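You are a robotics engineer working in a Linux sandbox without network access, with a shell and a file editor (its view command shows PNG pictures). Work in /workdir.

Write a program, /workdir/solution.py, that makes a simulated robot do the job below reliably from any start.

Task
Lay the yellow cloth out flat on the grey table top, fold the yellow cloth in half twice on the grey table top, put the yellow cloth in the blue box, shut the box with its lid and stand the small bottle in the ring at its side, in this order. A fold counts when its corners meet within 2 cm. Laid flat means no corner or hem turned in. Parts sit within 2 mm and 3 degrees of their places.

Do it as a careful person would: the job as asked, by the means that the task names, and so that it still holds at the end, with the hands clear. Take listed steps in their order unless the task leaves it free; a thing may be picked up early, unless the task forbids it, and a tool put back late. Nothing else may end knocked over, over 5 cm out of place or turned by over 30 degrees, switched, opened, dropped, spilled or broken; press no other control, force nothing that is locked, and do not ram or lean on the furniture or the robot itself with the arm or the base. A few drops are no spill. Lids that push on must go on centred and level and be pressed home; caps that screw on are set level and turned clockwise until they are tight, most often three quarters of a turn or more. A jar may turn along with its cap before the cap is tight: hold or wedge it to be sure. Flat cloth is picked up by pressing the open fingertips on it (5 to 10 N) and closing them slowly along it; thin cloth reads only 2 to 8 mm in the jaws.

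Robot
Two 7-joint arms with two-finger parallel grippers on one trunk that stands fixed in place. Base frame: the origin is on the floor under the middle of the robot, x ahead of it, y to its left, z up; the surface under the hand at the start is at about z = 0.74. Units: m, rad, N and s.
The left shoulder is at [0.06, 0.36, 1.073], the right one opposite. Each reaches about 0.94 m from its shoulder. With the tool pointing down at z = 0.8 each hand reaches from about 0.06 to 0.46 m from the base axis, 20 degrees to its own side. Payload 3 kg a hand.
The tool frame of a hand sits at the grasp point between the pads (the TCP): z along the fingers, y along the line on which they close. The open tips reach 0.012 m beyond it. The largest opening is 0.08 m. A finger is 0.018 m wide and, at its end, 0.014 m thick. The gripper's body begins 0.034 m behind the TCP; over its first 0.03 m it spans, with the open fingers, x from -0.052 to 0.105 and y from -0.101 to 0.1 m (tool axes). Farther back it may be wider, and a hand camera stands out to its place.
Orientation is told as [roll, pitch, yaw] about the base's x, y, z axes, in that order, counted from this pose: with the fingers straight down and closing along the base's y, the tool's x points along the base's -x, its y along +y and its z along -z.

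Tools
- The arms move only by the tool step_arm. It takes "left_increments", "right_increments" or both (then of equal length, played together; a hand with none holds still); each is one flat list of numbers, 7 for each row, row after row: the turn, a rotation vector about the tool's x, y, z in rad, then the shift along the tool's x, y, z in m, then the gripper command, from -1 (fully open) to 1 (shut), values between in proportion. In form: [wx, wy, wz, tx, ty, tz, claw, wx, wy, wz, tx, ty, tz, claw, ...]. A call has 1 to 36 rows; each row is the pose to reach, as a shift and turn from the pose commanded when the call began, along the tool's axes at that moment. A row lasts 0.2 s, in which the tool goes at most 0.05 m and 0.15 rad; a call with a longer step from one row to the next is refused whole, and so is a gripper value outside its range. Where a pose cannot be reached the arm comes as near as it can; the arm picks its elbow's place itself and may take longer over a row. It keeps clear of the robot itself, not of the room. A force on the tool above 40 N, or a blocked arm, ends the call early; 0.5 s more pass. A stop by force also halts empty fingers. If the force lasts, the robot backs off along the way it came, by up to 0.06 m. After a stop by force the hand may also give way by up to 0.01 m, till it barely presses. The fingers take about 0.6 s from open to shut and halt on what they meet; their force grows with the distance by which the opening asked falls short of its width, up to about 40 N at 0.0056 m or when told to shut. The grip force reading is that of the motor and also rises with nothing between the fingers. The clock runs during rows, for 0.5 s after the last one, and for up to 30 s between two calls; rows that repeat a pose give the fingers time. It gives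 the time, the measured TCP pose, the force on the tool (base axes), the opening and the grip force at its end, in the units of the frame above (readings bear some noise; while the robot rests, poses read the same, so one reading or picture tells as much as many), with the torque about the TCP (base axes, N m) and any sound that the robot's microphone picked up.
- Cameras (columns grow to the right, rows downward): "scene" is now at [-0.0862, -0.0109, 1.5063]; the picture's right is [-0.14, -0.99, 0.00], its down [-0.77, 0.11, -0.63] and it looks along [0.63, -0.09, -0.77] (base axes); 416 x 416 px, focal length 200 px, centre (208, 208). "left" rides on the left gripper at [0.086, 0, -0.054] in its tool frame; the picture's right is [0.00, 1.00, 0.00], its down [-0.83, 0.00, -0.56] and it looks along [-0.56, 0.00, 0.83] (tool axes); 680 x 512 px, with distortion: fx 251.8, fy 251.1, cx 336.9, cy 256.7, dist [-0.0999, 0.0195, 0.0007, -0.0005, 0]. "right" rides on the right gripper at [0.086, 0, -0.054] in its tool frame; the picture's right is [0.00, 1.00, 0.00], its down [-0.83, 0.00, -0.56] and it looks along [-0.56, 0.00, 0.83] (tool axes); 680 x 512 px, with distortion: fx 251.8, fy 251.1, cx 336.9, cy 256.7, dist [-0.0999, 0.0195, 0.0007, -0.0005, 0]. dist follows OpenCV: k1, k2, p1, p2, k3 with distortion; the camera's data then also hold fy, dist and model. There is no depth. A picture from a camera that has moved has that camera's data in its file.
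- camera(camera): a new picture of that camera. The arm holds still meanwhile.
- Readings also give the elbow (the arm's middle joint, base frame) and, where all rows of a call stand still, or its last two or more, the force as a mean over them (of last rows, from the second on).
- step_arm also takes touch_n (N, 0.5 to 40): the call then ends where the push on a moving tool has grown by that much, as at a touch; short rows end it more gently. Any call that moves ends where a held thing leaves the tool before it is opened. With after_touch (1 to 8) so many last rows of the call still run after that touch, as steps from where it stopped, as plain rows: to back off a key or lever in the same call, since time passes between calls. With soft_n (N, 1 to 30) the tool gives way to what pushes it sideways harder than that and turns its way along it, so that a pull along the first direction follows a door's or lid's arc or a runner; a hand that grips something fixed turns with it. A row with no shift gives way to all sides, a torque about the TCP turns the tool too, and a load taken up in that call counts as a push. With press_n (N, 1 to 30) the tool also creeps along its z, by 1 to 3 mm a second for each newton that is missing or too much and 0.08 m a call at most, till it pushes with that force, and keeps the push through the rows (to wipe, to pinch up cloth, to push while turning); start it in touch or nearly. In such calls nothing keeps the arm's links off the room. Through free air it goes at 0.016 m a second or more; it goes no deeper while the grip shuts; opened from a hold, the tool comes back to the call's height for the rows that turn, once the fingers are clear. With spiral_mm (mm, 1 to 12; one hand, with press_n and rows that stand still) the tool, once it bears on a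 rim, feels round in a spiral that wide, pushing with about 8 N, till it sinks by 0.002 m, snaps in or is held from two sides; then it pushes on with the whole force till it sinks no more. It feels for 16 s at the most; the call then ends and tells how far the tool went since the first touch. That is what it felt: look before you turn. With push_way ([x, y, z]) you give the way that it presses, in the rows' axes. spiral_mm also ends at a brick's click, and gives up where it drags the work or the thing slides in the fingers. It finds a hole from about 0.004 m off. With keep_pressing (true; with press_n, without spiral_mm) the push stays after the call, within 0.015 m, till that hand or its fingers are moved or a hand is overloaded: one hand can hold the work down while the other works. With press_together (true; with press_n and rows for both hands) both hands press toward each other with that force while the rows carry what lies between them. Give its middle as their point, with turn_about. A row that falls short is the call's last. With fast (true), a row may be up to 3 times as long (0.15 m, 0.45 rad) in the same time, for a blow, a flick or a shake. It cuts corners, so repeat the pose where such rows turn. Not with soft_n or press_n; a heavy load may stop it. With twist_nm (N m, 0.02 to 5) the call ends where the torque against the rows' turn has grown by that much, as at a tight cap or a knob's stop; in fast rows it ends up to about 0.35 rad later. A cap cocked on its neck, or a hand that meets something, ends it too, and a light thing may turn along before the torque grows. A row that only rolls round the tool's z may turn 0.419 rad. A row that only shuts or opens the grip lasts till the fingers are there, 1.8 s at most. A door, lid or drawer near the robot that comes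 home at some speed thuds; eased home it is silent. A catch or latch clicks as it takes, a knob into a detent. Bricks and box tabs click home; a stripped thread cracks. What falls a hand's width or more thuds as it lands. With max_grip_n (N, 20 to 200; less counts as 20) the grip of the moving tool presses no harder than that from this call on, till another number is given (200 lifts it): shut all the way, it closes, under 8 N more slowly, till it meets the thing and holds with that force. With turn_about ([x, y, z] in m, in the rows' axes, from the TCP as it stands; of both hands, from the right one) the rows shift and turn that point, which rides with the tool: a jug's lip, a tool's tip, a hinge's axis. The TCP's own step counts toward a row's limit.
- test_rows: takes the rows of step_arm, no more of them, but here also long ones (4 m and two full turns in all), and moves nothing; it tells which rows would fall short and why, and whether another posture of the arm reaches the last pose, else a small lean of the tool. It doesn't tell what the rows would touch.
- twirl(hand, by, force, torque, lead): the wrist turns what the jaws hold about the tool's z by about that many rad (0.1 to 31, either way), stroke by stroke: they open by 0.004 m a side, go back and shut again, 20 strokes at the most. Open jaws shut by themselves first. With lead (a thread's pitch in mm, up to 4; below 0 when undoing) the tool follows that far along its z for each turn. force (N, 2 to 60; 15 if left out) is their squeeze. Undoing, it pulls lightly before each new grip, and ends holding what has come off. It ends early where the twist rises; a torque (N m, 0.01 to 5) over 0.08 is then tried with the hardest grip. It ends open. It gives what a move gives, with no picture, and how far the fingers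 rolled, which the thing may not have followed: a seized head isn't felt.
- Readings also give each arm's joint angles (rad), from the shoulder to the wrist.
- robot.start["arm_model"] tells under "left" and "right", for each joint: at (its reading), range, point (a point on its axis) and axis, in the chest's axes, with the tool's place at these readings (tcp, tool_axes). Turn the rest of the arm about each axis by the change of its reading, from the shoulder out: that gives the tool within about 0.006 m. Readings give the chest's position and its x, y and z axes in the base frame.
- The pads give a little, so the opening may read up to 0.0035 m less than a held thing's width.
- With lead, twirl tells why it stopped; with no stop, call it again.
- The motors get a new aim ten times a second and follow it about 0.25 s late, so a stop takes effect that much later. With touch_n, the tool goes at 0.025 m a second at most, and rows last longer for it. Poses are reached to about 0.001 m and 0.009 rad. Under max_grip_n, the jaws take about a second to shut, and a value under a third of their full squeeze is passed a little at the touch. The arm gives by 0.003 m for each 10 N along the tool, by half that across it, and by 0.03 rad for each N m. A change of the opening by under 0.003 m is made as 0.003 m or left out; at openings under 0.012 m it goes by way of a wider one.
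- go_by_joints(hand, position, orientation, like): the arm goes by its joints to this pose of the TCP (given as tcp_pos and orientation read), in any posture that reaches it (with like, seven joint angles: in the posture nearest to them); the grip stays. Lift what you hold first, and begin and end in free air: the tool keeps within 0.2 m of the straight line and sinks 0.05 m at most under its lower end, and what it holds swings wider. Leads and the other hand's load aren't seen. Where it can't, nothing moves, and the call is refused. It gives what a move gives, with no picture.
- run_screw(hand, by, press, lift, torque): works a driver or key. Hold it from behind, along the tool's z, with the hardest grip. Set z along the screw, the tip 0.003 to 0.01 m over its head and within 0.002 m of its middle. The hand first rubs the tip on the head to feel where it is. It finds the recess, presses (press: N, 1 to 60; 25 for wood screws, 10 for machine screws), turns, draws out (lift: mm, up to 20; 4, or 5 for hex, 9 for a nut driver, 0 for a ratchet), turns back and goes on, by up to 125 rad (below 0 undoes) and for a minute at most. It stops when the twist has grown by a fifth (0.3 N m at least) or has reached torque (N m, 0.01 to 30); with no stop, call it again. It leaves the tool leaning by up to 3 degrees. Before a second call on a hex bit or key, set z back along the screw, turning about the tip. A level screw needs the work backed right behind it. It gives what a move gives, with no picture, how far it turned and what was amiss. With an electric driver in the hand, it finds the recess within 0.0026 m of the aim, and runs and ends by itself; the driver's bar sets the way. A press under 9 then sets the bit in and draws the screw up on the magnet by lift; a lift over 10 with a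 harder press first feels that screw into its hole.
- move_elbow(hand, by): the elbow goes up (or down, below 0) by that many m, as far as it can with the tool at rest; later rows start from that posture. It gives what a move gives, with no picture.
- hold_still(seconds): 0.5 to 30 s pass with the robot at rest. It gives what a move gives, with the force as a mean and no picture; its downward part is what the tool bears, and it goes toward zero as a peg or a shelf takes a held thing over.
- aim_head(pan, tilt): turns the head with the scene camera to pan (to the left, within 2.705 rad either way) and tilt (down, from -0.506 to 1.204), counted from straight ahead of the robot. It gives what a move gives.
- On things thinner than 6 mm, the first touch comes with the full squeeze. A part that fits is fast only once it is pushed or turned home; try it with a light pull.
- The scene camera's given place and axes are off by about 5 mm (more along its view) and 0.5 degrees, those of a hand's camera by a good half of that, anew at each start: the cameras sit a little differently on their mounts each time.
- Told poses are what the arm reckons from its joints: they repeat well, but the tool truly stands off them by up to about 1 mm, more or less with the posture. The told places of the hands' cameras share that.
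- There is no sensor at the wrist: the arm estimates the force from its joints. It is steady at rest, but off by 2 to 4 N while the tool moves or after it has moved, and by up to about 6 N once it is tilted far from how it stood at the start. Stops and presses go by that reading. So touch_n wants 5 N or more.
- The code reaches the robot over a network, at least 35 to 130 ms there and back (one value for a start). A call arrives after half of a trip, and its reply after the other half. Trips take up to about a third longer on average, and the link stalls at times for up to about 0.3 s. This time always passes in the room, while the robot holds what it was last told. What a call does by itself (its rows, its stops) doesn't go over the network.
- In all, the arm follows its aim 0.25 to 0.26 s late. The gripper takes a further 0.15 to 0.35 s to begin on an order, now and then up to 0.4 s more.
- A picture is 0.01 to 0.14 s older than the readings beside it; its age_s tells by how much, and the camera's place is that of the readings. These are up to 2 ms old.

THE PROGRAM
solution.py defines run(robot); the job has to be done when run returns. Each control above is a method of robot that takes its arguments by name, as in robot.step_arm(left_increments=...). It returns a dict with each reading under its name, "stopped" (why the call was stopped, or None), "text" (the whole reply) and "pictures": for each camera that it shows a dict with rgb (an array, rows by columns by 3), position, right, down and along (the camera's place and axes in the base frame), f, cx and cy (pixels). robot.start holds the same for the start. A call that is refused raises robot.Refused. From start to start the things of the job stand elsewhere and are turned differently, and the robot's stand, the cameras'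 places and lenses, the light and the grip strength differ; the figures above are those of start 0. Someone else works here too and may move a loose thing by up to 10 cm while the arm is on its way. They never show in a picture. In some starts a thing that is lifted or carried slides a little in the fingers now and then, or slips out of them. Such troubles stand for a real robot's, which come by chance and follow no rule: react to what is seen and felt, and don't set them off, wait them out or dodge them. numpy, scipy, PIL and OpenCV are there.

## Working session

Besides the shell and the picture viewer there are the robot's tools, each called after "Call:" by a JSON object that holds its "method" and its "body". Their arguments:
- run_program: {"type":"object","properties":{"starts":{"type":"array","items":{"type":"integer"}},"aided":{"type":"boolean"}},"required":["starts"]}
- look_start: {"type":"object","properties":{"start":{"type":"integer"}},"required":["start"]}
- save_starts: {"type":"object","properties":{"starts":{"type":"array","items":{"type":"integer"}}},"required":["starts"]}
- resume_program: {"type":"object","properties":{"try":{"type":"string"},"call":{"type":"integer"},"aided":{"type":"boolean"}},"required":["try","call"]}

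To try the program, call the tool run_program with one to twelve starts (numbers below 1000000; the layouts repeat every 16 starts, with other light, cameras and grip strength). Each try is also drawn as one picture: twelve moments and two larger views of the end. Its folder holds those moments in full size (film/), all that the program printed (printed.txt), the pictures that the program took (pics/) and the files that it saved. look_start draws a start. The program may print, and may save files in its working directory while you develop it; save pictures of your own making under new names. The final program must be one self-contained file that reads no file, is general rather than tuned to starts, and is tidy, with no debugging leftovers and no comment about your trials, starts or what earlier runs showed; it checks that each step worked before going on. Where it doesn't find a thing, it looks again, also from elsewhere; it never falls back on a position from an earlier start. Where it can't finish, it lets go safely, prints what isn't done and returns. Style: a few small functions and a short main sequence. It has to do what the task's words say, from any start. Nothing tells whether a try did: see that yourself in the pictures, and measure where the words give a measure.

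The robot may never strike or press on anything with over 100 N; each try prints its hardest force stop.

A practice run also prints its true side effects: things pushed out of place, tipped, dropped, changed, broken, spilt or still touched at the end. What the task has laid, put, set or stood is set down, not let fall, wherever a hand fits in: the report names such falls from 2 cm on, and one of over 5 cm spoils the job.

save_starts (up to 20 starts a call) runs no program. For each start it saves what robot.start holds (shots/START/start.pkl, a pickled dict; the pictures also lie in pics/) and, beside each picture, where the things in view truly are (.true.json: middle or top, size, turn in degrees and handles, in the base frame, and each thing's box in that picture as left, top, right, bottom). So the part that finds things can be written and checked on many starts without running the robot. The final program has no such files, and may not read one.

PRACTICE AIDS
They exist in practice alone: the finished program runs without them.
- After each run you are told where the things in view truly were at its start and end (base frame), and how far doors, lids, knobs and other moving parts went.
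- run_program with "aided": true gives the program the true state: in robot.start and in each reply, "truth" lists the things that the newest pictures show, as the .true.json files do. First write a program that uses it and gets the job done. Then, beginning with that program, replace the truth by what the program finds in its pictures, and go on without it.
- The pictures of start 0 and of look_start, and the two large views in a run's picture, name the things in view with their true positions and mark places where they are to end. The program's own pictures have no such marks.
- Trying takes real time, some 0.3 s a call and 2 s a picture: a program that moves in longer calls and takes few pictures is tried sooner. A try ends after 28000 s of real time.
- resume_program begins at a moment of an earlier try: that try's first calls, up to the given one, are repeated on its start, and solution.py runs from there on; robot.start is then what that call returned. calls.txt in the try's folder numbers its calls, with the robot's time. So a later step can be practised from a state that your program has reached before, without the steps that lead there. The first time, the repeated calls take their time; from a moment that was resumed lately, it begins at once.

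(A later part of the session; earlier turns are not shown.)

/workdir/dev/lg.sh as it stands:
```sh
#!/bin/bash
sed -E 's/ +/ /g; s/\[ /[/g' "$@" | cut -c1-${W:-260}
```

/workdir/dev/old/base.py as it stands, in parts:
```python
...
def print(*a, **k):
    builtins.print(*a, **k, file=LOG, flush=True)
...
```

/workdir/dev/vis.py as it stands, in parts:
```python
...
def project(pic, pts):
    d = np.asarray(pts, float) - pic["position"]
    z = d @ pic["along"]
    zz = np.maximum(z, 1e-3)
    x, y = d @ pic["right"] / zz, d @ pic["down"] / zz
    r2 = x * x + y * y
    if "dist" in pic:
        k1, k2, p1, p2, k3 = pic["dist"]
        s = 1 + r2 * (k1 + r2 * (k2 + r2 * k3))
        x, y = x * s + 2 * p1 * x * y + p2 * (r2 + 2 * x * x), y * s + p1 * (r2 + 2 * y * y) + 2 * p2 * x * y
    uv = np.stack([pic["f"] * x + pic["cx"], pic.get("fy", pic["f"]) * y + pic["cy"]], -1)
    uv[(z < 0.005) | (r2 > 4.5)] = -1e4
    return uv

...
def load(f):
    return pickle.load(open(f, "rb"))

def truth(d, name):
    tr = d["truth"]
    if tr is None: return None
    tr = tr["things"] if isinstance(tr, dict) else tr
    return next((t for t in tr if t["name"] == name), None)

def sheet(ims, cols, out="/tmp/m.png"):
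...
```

```bash
cd /workdir/dev; for s in 0 1 8 11; do echo == $s; grep -v "shot" ../runs/009_start$s/log.txt | W=230 ./lg.sh; done
```

```text
== 0
t=2.0 run R [0.566 -0.549 1.123 0.002 -0.003 0.3 ] F=[0.5, 1.2, -1.1] w=0.08 gf=0.1 L [0.62 0.15 1.1 -0.002 -0.002 0.002] F=[-0.7, -0.3, 0.2] w=0.08 gf=0.0 
[-0.407, 0.127, 0.091, 1.731, -0.105, 1.569, -0.302]
[-0.408, 0.126, 0.091, 1.735, -0.105, 1.566, -0.302] 2.8
t=5.1 run R [0.418 -0.672 0.928 -0.205 0.117 0.539] F=[0.3, 1.5, -1.1] w=0.08 gf=0.0 
[-0.555, 0.269, -0.082, 2.07, -0.202, 1.318, -0.332]
t=8.5 run R [0.392 -0.622 0.889 1.201 -0.52 0.195] F=[1.5, 0.0, -0.9] w=0.08 gf=0.0 
[-0.513, -0.003, -0.042, 2.635, -1.011, 0.656, -0.888]
t=11.9 run R [0.336 -0.641 0.929 2.604 -0.28 -0.469] F=[0.2, -0.3, -0.3] w=0.08 gf=0.1 
[-0.583, -0.131, -0.592, 2.857, -1.358, -0.251, -2.382]
t=14.4 run R [0.237 -0.675 0.893 1.995 -0.272 -0.127] F=[1.6, -0.2, -1.2] w=0.08 gf=0.1 
t=17.8 run R [0.71 -0.655 0.908 2.504 -0.329 -0.438] F=[0.5, -0.7, -0.9] w=0.08 gf=0.1 
[-0.148, 0.572, -0.284, 1.946, 0.005, 0.113, -2.859]
t=19.2 run R [0.745 -0.683 0.829 2.101 -0.254 -0.154] F=[1.6, 0.2, 0.3] w=0.0503 gf=0.0 
t=20.6 run R [0.745 -0.684 0.768 2.103 -0.261 -0.151] F=[1.8, -0.7, -0.2] w=0.0503 gf=0.0 
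t=22.6 run R [0.745 -0.684 0.767 2.104 -0.262 -0.15 ] F=[1.2, -0.4, -1.1] w=0.0275 gf=39.3 
t=25.9 run R [0.745 -0.683 0.888 2.103 -0.26 -0.15 ] F=[0.8, -0.5, -2.7] w=0.0275 gf=39.5 L [0.621 -0. 0.9 -1.294 -0.862 -0.246] F=[-1.3, 0.8, 0.9] w=0.08 gf=0.0 
t=29.2 run R [0.375 -0.662 0.824 1.94 -0.277 -0.111] F=[0.6, -1.3, -3.0] w=0.0275 gf=39.8 
t=31.6 run R [0.376 -0.664 0.806 1.939 -0.279 -0.11 ] F=[1.0, -0.6, -3.0] w=0.0275 gf=39.8 STOP stopped in row 9 (right hand): the force on the tool changed by as much as was asked; the 
{'name': 'blue lid', 'centre': [0.376, -0.664, 0.796], 'size': [0.186, 0.186, 0.034], 'yaw': -26.0, 'tilt': 0, 'foot_top_z': [0.779, 0.814]} {'name': 'cloth box', 'top': [0.376, -0.664, 0.744], 'size': [0.18, 0.18], 'yaw': -115.0}
t=33.5 run R [0.375 -0.664 0.806 1.941 -0.279 -0.11 ] F=[0.9, -0.9, -1.3] w=0.0505 gf=0.0 
t=35.2 run R [0.358 -0.622 0.908 1.943 -0.513 -0.201] F=[2.0, -0.5, -1.4] w=0.08 gf=0.1 
{'name': 'blue lid', 'centre': [0.376, -0.663, 0.796], 'size': [0.186, 0.186, 0.034], 'yaw': -26.0, 'tilt': 0, 'foot_top_z': [0.779, 0.813]} {'name': 'cloth box', 'top': [0.376, -0.663, 0.744], 'size': [0.18, 0.18], 'yaw': -115.0}
t=37.4 run R [0.548 -0.739 0.909 1.901 -0.523 -0.177] F=[0.9, 0.1, -1.1] w=0.08 gf=0.1 
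t=38.9 run R [0.562 -0.783 0.875 1.9 -0.425 -0.149] F=[0.9, -1.3, -1.4] w=0.06 gf=0.1 
t=40.3 run R [0.562 -0.783 0.805 1.901 -0.423 -0.139] F=[0.5, -0.4, -0.3] w=0.06 gf=0.1 
t=42.0 run R [0.562 -0.783 0.805 1.901 -0.423 -0.139] F=[0.7, -1.0, -0.2] w=0.0285 gf=40.2 
t=43.2 run R [0.561 -0.783 0.865 1.9 -0.427 -0.149] F=[1.1, 0.3, -1.2] w=0.0285 gf=39.8 
{'name': 'small bottle', 'centre': [0.562, -0.783, 0.846], 'size': [0.03, 0.03, 0.094], 'yaw': 97.0, 'tilt': 1, 'foot_top_z': [0.799, 0.894]}
t=44.4 run R [0.563 -0.783 0.806 1.9 -0.429 -0.149] F=[1.5, -0.9, -0.6] w=0.0285 gf=40.3 
t=46.2 run R [0.562 -0.783 0.806 1.901 -0.427 -0.149] F=[1.6, -1.0, -0.2] w=0.0595 gf=0.0 
t=47.4 run R [0.562 -0.783 0.904 1.902 -0.426 -0.142] F=[0.9, 0.0, -0.6] w=0.0595 gf=0.0 
== 1
t=2.9 run R [0.566 -0.551 1.123 -0.005 0.001 0.3 ] F=[-1.2, 0.1, 0.5] w=0.08 gf=0.1 L [0.62 0.148 1.1 0.002 -0. 0. ] F=[0.9, 0.9, -0.8] w=0.08 gf=0.0 
[-0.475, 0.131, 0.159, 1.731, -0.11, 1.569, -0.293]
[-0.475, 0.131, 0.159, 1.731, -0.11, 1.569, -0.293] 3.8
t=6.9 run R [0.428 -0.676 0.929 -0.195 0.108 0.541] F=[1.0, -0.4, 2.8] w=0.08 gf=0.1 
[-0.611, 0.29, -0.016, 2.037, -0.222, 1.332, -0.321]
t=10.3 run R [0.398 -0.625 0.889 1.196 -0.509 0.193] F=[0.2, -0.8, -2.1] w=0.08 gf=0.1 
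[-0.572, 0.014, 0.017, 2.615, -0.993, 0.654, -0.899]
t=13.8 run R [0.343 -0.644 0.93 2.606 -0.287 -0.469] F=[-1.9, -0.1, 0.0] w=0.08 gf=0.0 
[-0.817, -0.101, -0.335, 2.838, -1.346, -0.279, -2.365]
t=16.1 run R [0.277 -0.712 0.893 1.996 -0.271 -0.125] F=[-0.9, 2.0, -1.2] w=0.08 gf=0.0 
t=19.5 run R [0.696 -0.491 0.908 2.725 -0.222 -0.499] F=[-0.6, 2.2, -0.6] w=0.08 gf=0.0 
[0.267, 0.726, -0.663, 1.562, -2.512, -0.487, -0.22]
t=21.1 run R [0.708 -0.497 0.886 2.618 -0.225 -0.428] F=[-1.0, 3.4, 1.2] w=0.065 gf=0.0 SHORT 0.067 
t=22.4 run R [0.708 -0.496 0.884 2.608 -0.219 -0.418] F=[0.1, 2.8, 1.3] w=0.05 gf=0.0 SHORT 0.120 
t=24.6 run R [0.708 -0.496 0.884 2.608 -0.219 -0.418] F=[0.3, 2.8, 1.2] w=0.0 gf=22.3 
t=26.4 run R [0.708 -0.497 0.885 2.599 -0.224 -0.425] F=[-1.1, 2.4, 1.5] w=0.0 gf=22.0 SHORT 0.033 L [0.62 0.126 1.069 -0.199 -0.129 -0.04 ] F=[0.2, -0.5, -0.6] w=0.08 gf=0.1 SHORT 0.211 
t=27.9 run R [0.622 -0.54 0.887 2.227 -0.236 -0.294] F=[-0.7, 1.9, -0.1] w=0.0 gf=21.4 SHORT 0.279 
t=49.0 run R [0.382 -0.667 0.797 1.152 -0.277 0.121] F=[-0.2, 0.7, -1.7] w=0.0 gf=22.5 
{'name': 'blue lid', 'centre': [0.738, -0.51, 0.757], 'size': [0.186, 0.186, 0.034], 'yaw': 63.0, 'tilt': 0, 'foot_top_z': [0.74, 0.774]} {'name': 'cloth box', 'top': [0.382, -0.667, 0.744], 'size': [0.18, 0.18], 'yaw': -94.0}
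t=50.9 run R [0.382 -0.667 0.798 1.152 -0.277 0.121] F=[0.1, 0.9, -1.6] w=0.0498 gf=0.0 
t=51.9 run R [0.382 -0.666 0.841 1.154 -0.277 0.12 ] F=[-1.4, 0.4, -0.3] w=0.0498 gf=0.2 SHORT 0.081 
{'name': 'blue lid', 'centre': [0.738, -0.51, 0.757], 'size': [0.186, 0.186, 0.034], 'yaw': 63.0, 'tilt': 0, 'foot_top_z': [0.74, 0.774]} {'name': 'cloth box', 'top': [0.382, -0.667, 0.744], 'size': [0.18, 0.18], 'yaw': -94.0}
t=54.4 run R [0.536 -0.782 0.909 1.903 -0.516 -0.178] F=[-0.4, 1.9, -2.3] w=0.0798 gf=0.0 
t=55.8 run R [0.539 -0.794 0.901 1.902 -0.498 -0.171] F=[-1.5, 2.9, -1.6] w=0.0698 gf=0.0 SHORT 0.042 
t=57.3 run R [0.543 -0.808 0.854 1.898 -0.467 -0.161] F=[0.0, 3.0, -1.0] w=0.0597 gf=0.1 SHORT 0.053 
t=59.4 run R [0.543 -0.808 0.855 1.898 -0.466 -0.163] F=[-0.1, 3.1, -0.9] w=0.0 gf=22.0 
t=60.3 run R [0.544 -0.809 0.856 1.898 -0.466 -0.163] F=[0.6, 3.4, -1.3] w=0.0 gf=22.6 SHORT 0.020 
{'name': 'small bottle', 'centre': [0.55, -0.825, 0.787], 'size': [0.03, 0.03, 0.094], 'yaw': -90.0, 'tilt': 0, 'foot_top_z': [0.74, 0.834]}
t=61.1 run R [0.545 -0.812 0.845 1.897 -0.459 -0.164] F=[0.7, 2.7, -1.0] w=0.0 gf=21.9 SHORT 0.042 
t=63.3 run R [0.545 -0.812 0.844 1.897 -0.459 -0.164] F=[0.8, 2.9, -0.5] w=0.0602 gf=0.1 
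t=64.1 run R [0.545 -0.813 0.845 1.897 -0.459 -0.164] F=[0.7, 3.1, -0.5] w=0.0602 gf=0.1 SHORT 0.061 
== 8
t=3.8 run R [0.566 -0.55 1.124 -0.002 0.001 0.296] F=[-1.9, -1.7, 0.6] w=0.08 gf=0.1 L [0.62 0.15 1.1 0. 0.002 0. ] F=[0.4, -1.4, -1.3] w=0.08 gf=0.1 
[-0.876, 0.148, 0.59, 1.735, -0.162, 1.573, -0.255]
[-0.876, 0.148, 0.59, 1.733, -0.162, 1.573, -0.255] 4.7
t=7.7 run R [0.506 -0.667 0.929 -0.196 0.107 0.547] F=[-0.8, -2.6, -1.2] w=0.08 gf=0.0 
[-0.927, 0.503, 0.447, 1.763, -0.354, 1.485, -0.14]
t=11.2 run R [0.479 -0.615 0.889 1.198 -0.513 0.199] F=[-1.7, -1.2, 0.6] w=0.08 gf=0.0 
[-0.977, 0.204, 0.555, 2.382, -0.977, 0.827, -0.855]
t=14.7 run R [0.422 -0.635 0.93 2.602 -0.282 -0.474] F=[-1.8, -0.6, 2.6] w=0.08 gf=0.1 
[-1.22, -0.01, 0.314, 2.735, -1.084, -0.218, -2.381]
t=16.9 run R [0.413 -0.468 0.893 1.997 -0.273 -0.12 ] F=[-1.7, -0.8, -0.7] w=0.08 gf=0.0 
t=20.0 run R [0.796 -0.679 0.91 2.521 -0.317 -0.451] F=[-2.6, 0.1, 2.7] w=0.08 gf=0.0 
[-0.74, 0.838, 0.401, 1.468, -0.86, 0.44, -2.354]
t=21.6 run R [0.834 -0.705 0.828 2.122 -0.309 -0.191] F=[-2.5, 0.6, 0.1] w=0.0499 gf=0.0 
t=23.3 run R [0.833 -0.705 0.768 2.124 -0.307 -0.19 ] F=[-1.6, -0.2, 1.0] w=0.0499 gf=0.0 
t=25.1 run R [0.833 -0.705 0.768 2.124 -0.307 -0.19 ] F=[-2.0, 0.0, 1.4] w=0.0271 gf=43.3 
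t=28.6 run R [0.834 -0.705 0.888 2.124 -0.307 -0.19 ] F=[-1.9, -3.1, 0.8] w=0.0271 gf=42.6 L [0.62 -0.001 0.901 -1.298 -0.87 -0.25 ] F=[0.6, -0.8, 0.3] w=0.08 gf=0.0 
t=32.1 run R [0.462 -0.656 0.826 2.656 -0.168 -0.318] F=[-4.3, -0.5, 1.4] w=0.0269 gf=43.2 
t=34.7 run R [0.462 -0.658 0.807 2.665 -0.164 -0.322] F=[-4.4, -0.3, 2.3] w=0.0269 gf=43.0 STOP stopped in row 9 (right hand): the force on the tool changed by as much as was asked; the 
{'name': 'blue lid', 'centre': [0.462, -0.658, 0.796], 'size': [0.186, 0.186, 0.034], 'yaw': -48.0, 'tilt': 0, 'foot_top_z': [0.779, 0.814]} {'name': 'cloth box', 'top': [0.462, -0.658, 0.744], 'size': [0.18, 0.18], 'yaw': 132.0}
t=36.6 run R [0.462 -0.657 0.807 2.663 -0.164 -0.321] F=[-4.0, -0.8, 2.0] w=0.0499 gf=0.0 
t=38.4 run R [0.422 -0.637 0.909 2.66 -0.256 -0.477] F=[-1.8, -0.3, 1.6] w=0.08 gf=0.1 
{'name': 'blue lid', 'centre': [0.462, -0.658, 0.796], 'size': [0.186, 0.186, 0.034], 'yaw': -48.0, 'tilt': 0, 'foot_top_z': [0.779, 0.813]} {'name': 'cloth box', 'top': [0.462, -0.658, 0.744], 'size': [0.18, 0.18], 'yaw': 132.0}
t=42.3 run R [0.636 -0.67 0.91 1.907 -0.521 -0.185] F=[-0.6, -1.4, 1.8] w=0.08 gf=0.0 
t=44.2 run R [0.652 -0.71 0.875 1.897 -0.428 -0.147] F=[-2.0, -2.7, 0.1] w=0.06 gf=0.0 
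t=45.9 run R [0.651 -0.712 0.805 1.897 -0.428 -0.147] F=[-1.8, -0.9, 0.6] w=0.06 gf=0.0 
t=47.8 run R [0.651 -0.712 0.806 1.897 -0.421 -0.149] F=[-0.9, -1.2, 3.6] w=0.0288 gf=43.1 
t=49.0 run R [0.65 -0.712 0.864 1.901 -0.43 -0.141] F=[-1.6, -0.8, 1.5] w=0.0106 gf=0.0 STOP stopped in row 2 (right hand): the held thing left the tool; the commanded pose is now the
{'name': 'small bottle', 'centre': [0.64, -0.721, 0.789], 'size': [0.03, 0.03, 0.094], 'yaw': -101.0, 'tilt': 2, 'foot_top_z': [0.742, 0.837]}
t=51.1 run R [0.651 -0.712 0.805 1.897 -0.429 -0.147] F=[-1.0, -1.0, 1.0] w=0.0 gf=33.5 
t=53.1 run R [0.651 -0.712 0.805 1.897 -0.429 -0.147] F=[-0.8, -1.2, 0.7] w=0.0605 gf=0.1 
t=54.4 run R [0.651 -0.712 0.905 1.899 -0.421 -0.139] F=[-2.8, 0.0, 0.1] w=0.0605 gf=0.1 
== 11
t=3.6 run R [0.566 -0.55 1.123 -0.002 -0.004 0.304] F=[-1.3, 0.2, -0.2] w=0.0799 gf=0.1 L [0.62 0.15 1.1 0. -0.002 0. ] F=[-0.6, -0.6, -1.2] w=0.0799 gf=0.1 
[-1.005, 0.173, 0.74, 1.726, -0.195, 1.585, -0.227]
[-1.007, 0.171, 0.74, 1.726, -0.194, 1.585, -0.229] 4.5
t=7.0 run R [0.419 -0.679 0.928 -0.199 0.109 0.535] F=[-0.7, 0.3, 0.1] w=0.0799 gf=0.1 
[-1.178, 0.323, 0.567, 2.051, -0.379, 1.36, -0.209]
t=10.5 run R [0.389 -0.628 0.889 1.202 -0.512 0.2 ] F=[-0.1, -1.5, -0.2] w=0.0799 gf=0.0 
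[-1.173, 0.002, 0.6, 2.634, -1.009, 0.651, -0.906]
t=14.0 run R [0.335 -0.647 0.93 2.599 -0.286 -0.474] F=[-0.7, 0.2, 1.1] w=0.0799 gf=0.2 
[-0.391, -0.159, -0.782, 2.889, -1.19, -0.229, -2.56]
t=16.1 run R [0.275 -0.721 0.893 2. -0.27 -0.124] F=[-0.5, 0.0, 0.6] w=0.0799 gf=0.1 
t=19.5 run R [0.605 -0.689 0.908 2.382 -0.377 -0.395] F=[-0.8, -0.3, 0.3] w=0.0799 gf=0.2 
[-0.04, 0.435, -0.447, 2.231, 0.328, -0.003, -3.11]
t=21.1 run R [0.638 -0.72 0.828 1.984 -0.277 -0.125] F=[-1.1, 0.8, 0.2] w=0.0499 gf=0.0 
t=22.6 run R [0.636 -0.72 0.769 1.982 -0.274 -0.122] F=[-1.0, -0.9, 1.0] w=0.0499 gf=0.1 
t=24.4 run R [0.636 -0.72 0.769 1.985 -0.273 -0.12 ] F=[-1.1, -0.3, 0.5] w=0.0269 gf=43.1 
t=27.8 run R [0.637 -0.72 0.887 1.985 -0.273 -0.12 ] F=[0.1, 0.3, -1.1] w=0.0269 gf=42.6 L [0.621 -0.001 0.9 -1.297 -0.864 -0.248] F=[1.0, 1.5, -1.9] w=0.0799 gf=0.1 
t=30.6 run R [0.374 -0.669 0.825 1.264 -0.289 0.09 ] F=[-0.6, -0.5, -1.4] w=0.0269 gf=42.9 
t=33.0 run R [0.373 -0.67 0.808 1.262 -0.291 0.091] F=[-0.8, -0.3, 0.2] w=0.0269 gf=42.7 STOP stopped in row 8 (right hand): the force on the tool changed by as much as was asked; the 
{'name': 'blue lid', 'centre': [0.373, -0.67, 0.796], 'size': [0.186, 0.186, 0.034], 'yaw': 179.0, 'tilt': 0, 'foot_top_z': [0.779, 0.814]} {'name': 'cloth box', 'top': [0.373, -0.67, 0.744], 'size': [0.18, 0.18], 'yaw': -90.0}
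t=34.9 run R [0.373 -0.67 0.808 1.27 -0.293 0.088] F=[-1.2, -0.7, 1.3] w=0.0499 gf=0.1 
t=36.6 run R [0.386 -0.628 0.91 1.263 -0.52 0.164] F=[-0.9, -1.7, -1.2] w=0.0799 gf=0.1 
{'name': 'blue lid', 'centre': [0.373, -0.67, 0.796], 'size': [0.186, 0.186, 0.034], 'yaw': 180.0, 'tilt': 0, 'foot_top_z': [0.779, 0.813]} None
t=38.8 run R [0.345 -0.799 0.908 1.905 -0.519 -0.175] F=[-0.4, 0.0, 1.0] w=0.0799 gf=0.1 
t=40.1 run R [0.358 -0.834 0.88 1.901 -0.452 -0.153] F=[-0.4, 0.1, 0.2] w=0.06 gf=0.0 STOP stopped in row 2 (right hand): the force on the tool passed its limit at 40 N (the reading
t=41.2 run R [0.359 -0.834 0.872 1.9 -0.451 -0.157] F=[-1.7, 2.2, 1.1] w=0.06 gf=0.1 STOP stopped in row 2 (right hand): the force on the tool passed its limit at 40 N (the reading
t=43.4 run R [0.359 -0.834 0.872 1.901 -0.451 -0.155] F=[-0.8, -0.7, 1.4] w=0.0 gf=30.3 
t=44.2 run R [0.36 -0.838 0.868 1.911 -0.477 -0.162] F=[-7.5, 17.6, 3.2] w=0.0 gf=29.7 
{'name': 'small bottle', 'centre': [0.359, -0.841, 0.787], 'size': [0.03, 0.03, 0.094], 'yaw': -95.0, 'tilt': 0, 'foot_top_z': [0.74, 0.834]}
t=45.3 run R [0.361 -0.84 0.864 1.905 -0.497 -0.174] F=[-0.5, 0.5, 0.5] w=0.0065 gf=0.0 STOP stopped in row 2 (right hand): the force on the tool passed its limit at 40 N (the reading
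t=47.1 run R [0.361 -0.838 0.864 1.905 -0.488 -0.174] F=[-0.5, 0.4, 0.2] w=0.06 gf=0.2 
t=48.3 run R [0.358 -0.837 0.895 1.917 -0.467 -0.157] F=[-0.3, 0.0, 0.0] w=0.06 gf=0.0 STOP stopped in row 2 (right hand): the force on the tool passed its limit at 40 N (the reading
```

```bash
cd /workdir/dev; cat > show.py <<'E'
from vis import *
import sys
# show.py cols width files...
cols,w=int(sys.argv[1]),int(sys.argv[2]); ims=[]
for f in sys.argv[3:]:
    d=load(f); im=d['pic']['rgb']; im=cv2.resize(im,(w,int(w*im.shape[0]/im.shape[1])),interpolation=cv2.INTER_AREA)
    im=cv2.convertScaleAbs(im,alpha=min(2.0,110/np.median(im)))
    cv2.putText(im,'/'.join(f.split('/')[-2:])[:-4],(2,12),0,.42,(0,255,0)); ims.append(im)
sheet(ims,cols)
E
python show.py 4 400 ../runs/009_start0/s*.pkl
```

```text
(no output)
```

View /tmp/m.png

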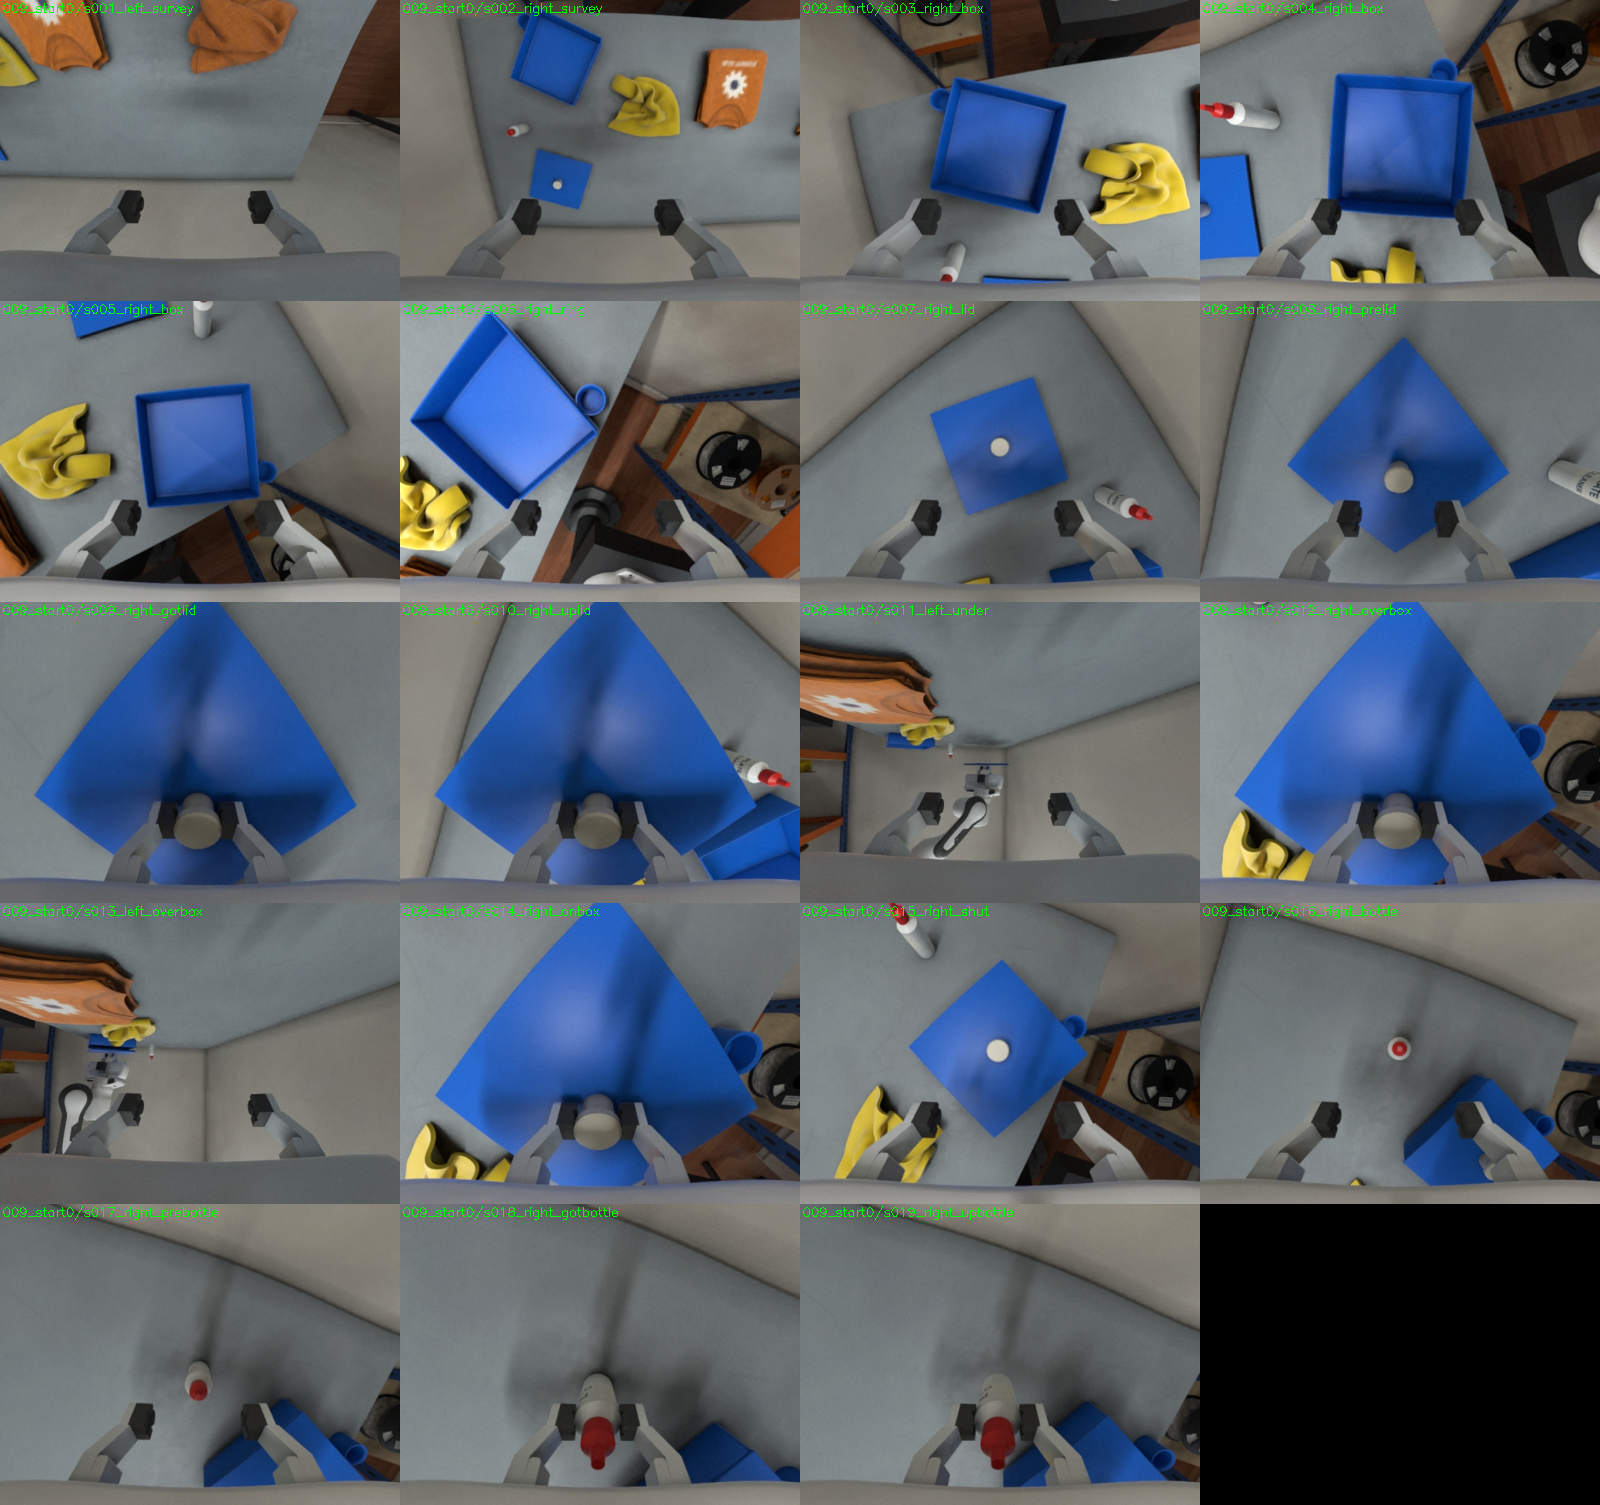

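```bash
cd /workdir/dev; cat kin.py; python - <<'E'
import pickle,numpy as np
st=pickle.load(open('../shots/0/start.pkl','rb'))
m=st['arm_model']['right']
for k,v in m.items():
    if isinstance(v,list) and isinstance(v[0],dict):
        for j in v: print(j)
    else: print(k,v)
E
grep -h "STOP" ../runs/009_start8/log.txt | tail -1; python show.py 3 520 ../runs/009_start8/s01[6-9]*.pkl ../runs/009_start11/s01[67]*.pkl
```

```text
import numpy as np, pickle
from scipy.spatial.transform import Rotation as Rot
from scipy.optimize import least_squares
M=pickle.load(open('/workdir/shots/0/start.pkl','rb'))['arm_model']
R_DOWN = np.diag([-1.0, 1.0, -1.0])
def ori(roll=0.0, pitch=0.0, yaw=0.0):
    return Rot.from_euler("xyz", [roll, pitch, yaw]).as_matrix() @ R_DOWN
def fk(h,q,all=False):
    m=M[h]; R=np.eye(3); t=np.zeros(3); pts=[]
    for i in range(7):
        a=np.array(m['axis'][i]); p=np.array(m['point'][i]); pts.append(R@p+t+[0,0,1.073])
        Ri=Rot.from_rotvec(a/np.linalg.norm(a)*(q[i]-m['at'][i])).as_matrix()
        t=t+R@(p-Ri@p); R=R@Ri
    out=R@np.array(m['tcp'])+t+[0,0,1.073], R@np.array(m['tool_axes']).T
    return (*out,np.array(pts)) if all else out
def ik(h,p,R,q0=None):
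    m=M[h]; lo,hi=np.array(m['range']).T
    q0=np.array(m['at'] if q0 is None else q0)
    def f(q):
        pp,RR=fk(h,q)
        return np.r_[(pp-p)*10,Rot.from_matrix(RR@R.T).as_rotvec(),0.004*(q-(lo+hi)/2)/(hi-lo)*[1,1,3,1,2,1,1]]
    r=least_squares(f,np.clip(q0,lo+.03,hi-.03),bounds=(lo+.02,hi-.02))
    pp,RR=fk(h,r.x)
    return r.x.round(2),round(np.linalg.norm(pp-p),4),round(Rot.from_matrix(RR@R.T).magnitude(),3)
if __name__=='__main__':
    for h,s in (('left',1),('right',-1)):
      for name,p,R in [('hold',[.52,0,1.27],ori(0,0,0)),('hold',[.52,0,1.27],ori(0,0,-s*1.57)),('hold',[.52,0,1.27],ori(0,0,s*1.57)),('hold',[.52,0,1.27],ori(0,0,2.6)),('hold',[.52,0,1.27],ori(0,0,-2.6)),
        ('view',[.52,s*.25,1.05],ori(0,-.977,-s*1.57)),('grab',[.52,s*.08,1.02],ori(0,-1.4,-s*1.57)),('grab',[.52,s*.2,1.02],ori(0,-1.4,-s*1.57)),('low',[.52,0,.93],ori(0,-1.4,-s*1.57)),('low',[.52,s*.15,.93],ori(0,-1.4,-s*1.57)),
        ('layfar',[.89,s*.12,1.0],Rot.from_euler('y',-.5).as_matrix()@ori(0,0,-s*1.57)),('laynear',[.63,s*.12,.76],ori(0,0,-s*1.57)),('fold',[.78,s*.12,.76],ori(0,0,-s*1.57)),('fold2',[.70,-s*.10,.76],ori(0,0,0))]:
        q,e,a=ik(h,np.array(p),R); print(h,name,p,q,e,a,'elbow',fk(h,q,1)[2][3].round(2),'wrist',fk(h,q,1)[2][5].round(2))
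at [-0.46181, -0.5709, -0.00489, 2.62916, -0.00297, 1.08333, -0.46304]
range [[-2.86234, 2.86234], [-1.72788, 1.72788], [-2.86234, 2.86234], [0.10472, 3.03687], [-2.86234, 2.86234], [-0.57596, 3.12414], [-3.64774, 2.07694]]
point [[0.06, -0.36, 0.0], [0.06, -0.36, 0.0], [-0.0929, -0.2839, 0.2659], [-0.0309, -0.3152, 0.3105], [0.3068, -0.4848, 0.2035], [0.3068, -0.4848, 0.2035], [0.3855, -0.5242, 0.0965]]
axis [[0.0, 0.0, 1.0], [0.4456, 0.8952, 0.0], [-0.4838, 0.2408, 0.8414], [0.4493, 0.8934, 0.0027], [0.7899, -0.3959, -0.4683], [0.4481, 0.894, 0.0], [0.0001, 0.0, -1.0]]
slides [False, False, False, False, False, False, False]
tcp [0.3855, -0.5242, -0.0035]
tool_axes [[-1.0, 0.0016, -0.0001], [0.0016, 1.0, 0.0], [0.0001, 0.0, -1.0]]
t=49.0 run R [ 0.65  -0.712  0.864  1.901 -0.43  -0.141] F=[-1.6, -0.8, 1.5] w=0.0106 gf=0.0 STOP stopped in row 2 (right hand): the held thing left the tool; the commanded pose is now the
```

View /tmp/m.png

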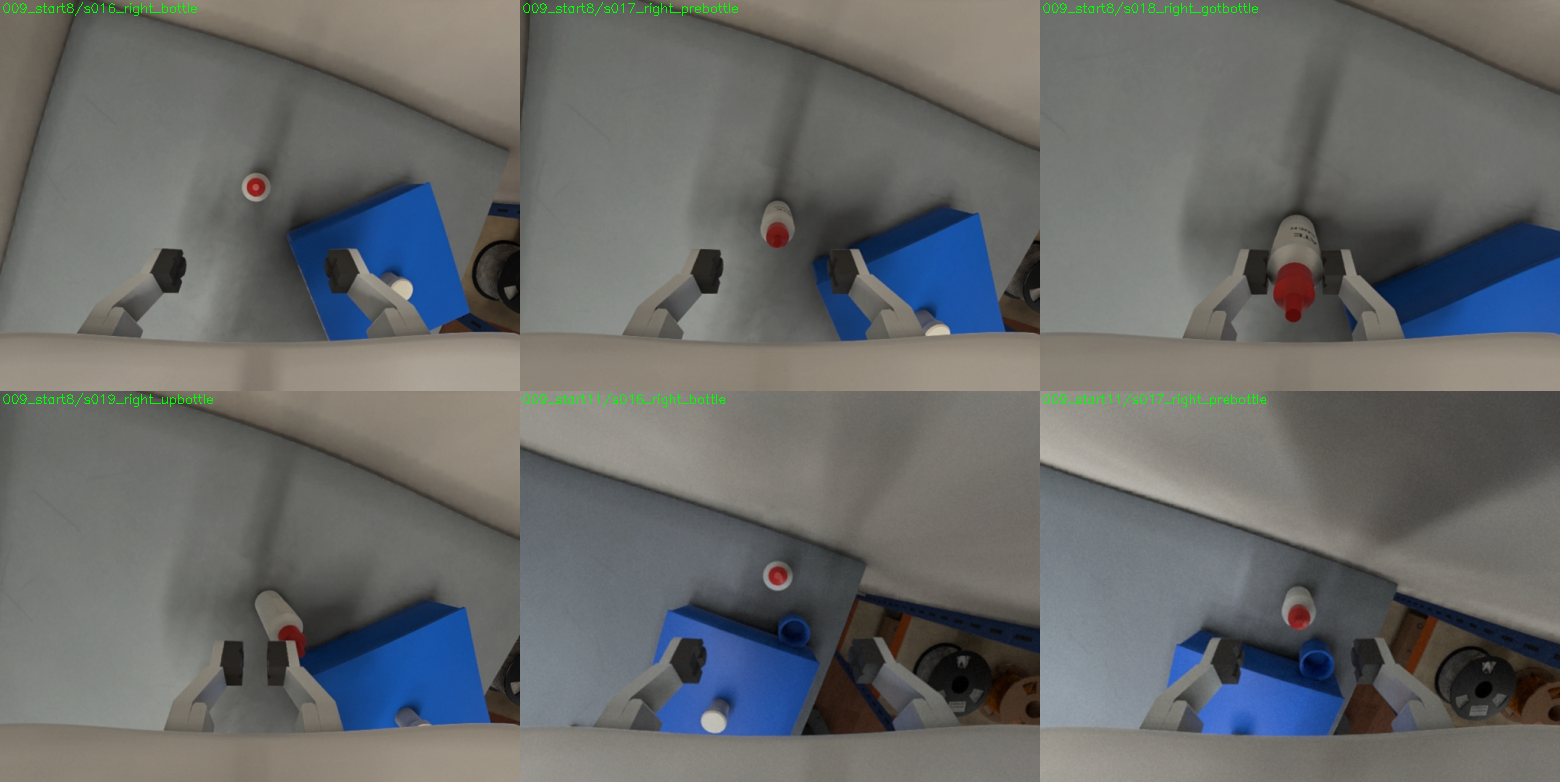

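```bash
cd /workdir/dev; python - <<'E'
from vis import *
ims=[]
def loc(d,c,yaw,z,half,res):
    a=np.arange(-half,half,res); U,V=np.meshgrid(a,-a)
    X=c[0]+U*np.cos(yaw)-V*np.sin(yaw); Y=c[1]+U*np.sin(yaw)+V*np.cos(yaw)
    uv=project(d['pic'],np.stack([X,Y,np.full_like(X,z)],-1)).astype(np.float32)
    im=cv2.remap(d['pic']['rgb'],uv[...,0],uv[...,1],cv2.INTER_CUBIC); im=cv2.convertScaleAbs(im,alpha=1.6)
    n=len(a)
    for k in np.arange(-0.03,0.031,0.01):
        p=int((k+half)/res); im[p,::8]=(255,255,0); im[::8,p]=(255,255,0)
    return im
for s,fs in ((0,['s006','s003','s004','s014']),(11,['s006','s003','s016','s017']),(1,['s006','s003','s004','s005'])):
    b=truth(load(glob.glob(f'../runs/009_start{s}/s002*')[0]),'cloth box'); by=np.radians(b['yaw'])
    c=np.array(b['top'][:2])+0.111*np.array([np.cos(by),np.sin(by)])+0.07*np.array([np.sin(by),-np.cos(by)])
    for f in fs:
        d=load(glob.glob(f'../runs/009_start{s}/{f}*')[0]); im=loc(d,c,by,0.76,0.04,0.0002)
        rel=d['pic']['position'][:2]-c; rel=[rel@[np.cos(by),np.sin(by)],rel@[-np.sin(by),np.cos(by)]]
        cv2.putText(im,f"{s} {f} cam {rel[0]:.3f} {rel[1]:.3f} {d['pic']['position'][2]:.3f}",(2,14),0,.5,(0,255,0)); ims.append(im)
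sheet(ims,4)
E
```

```text
(no output)
```

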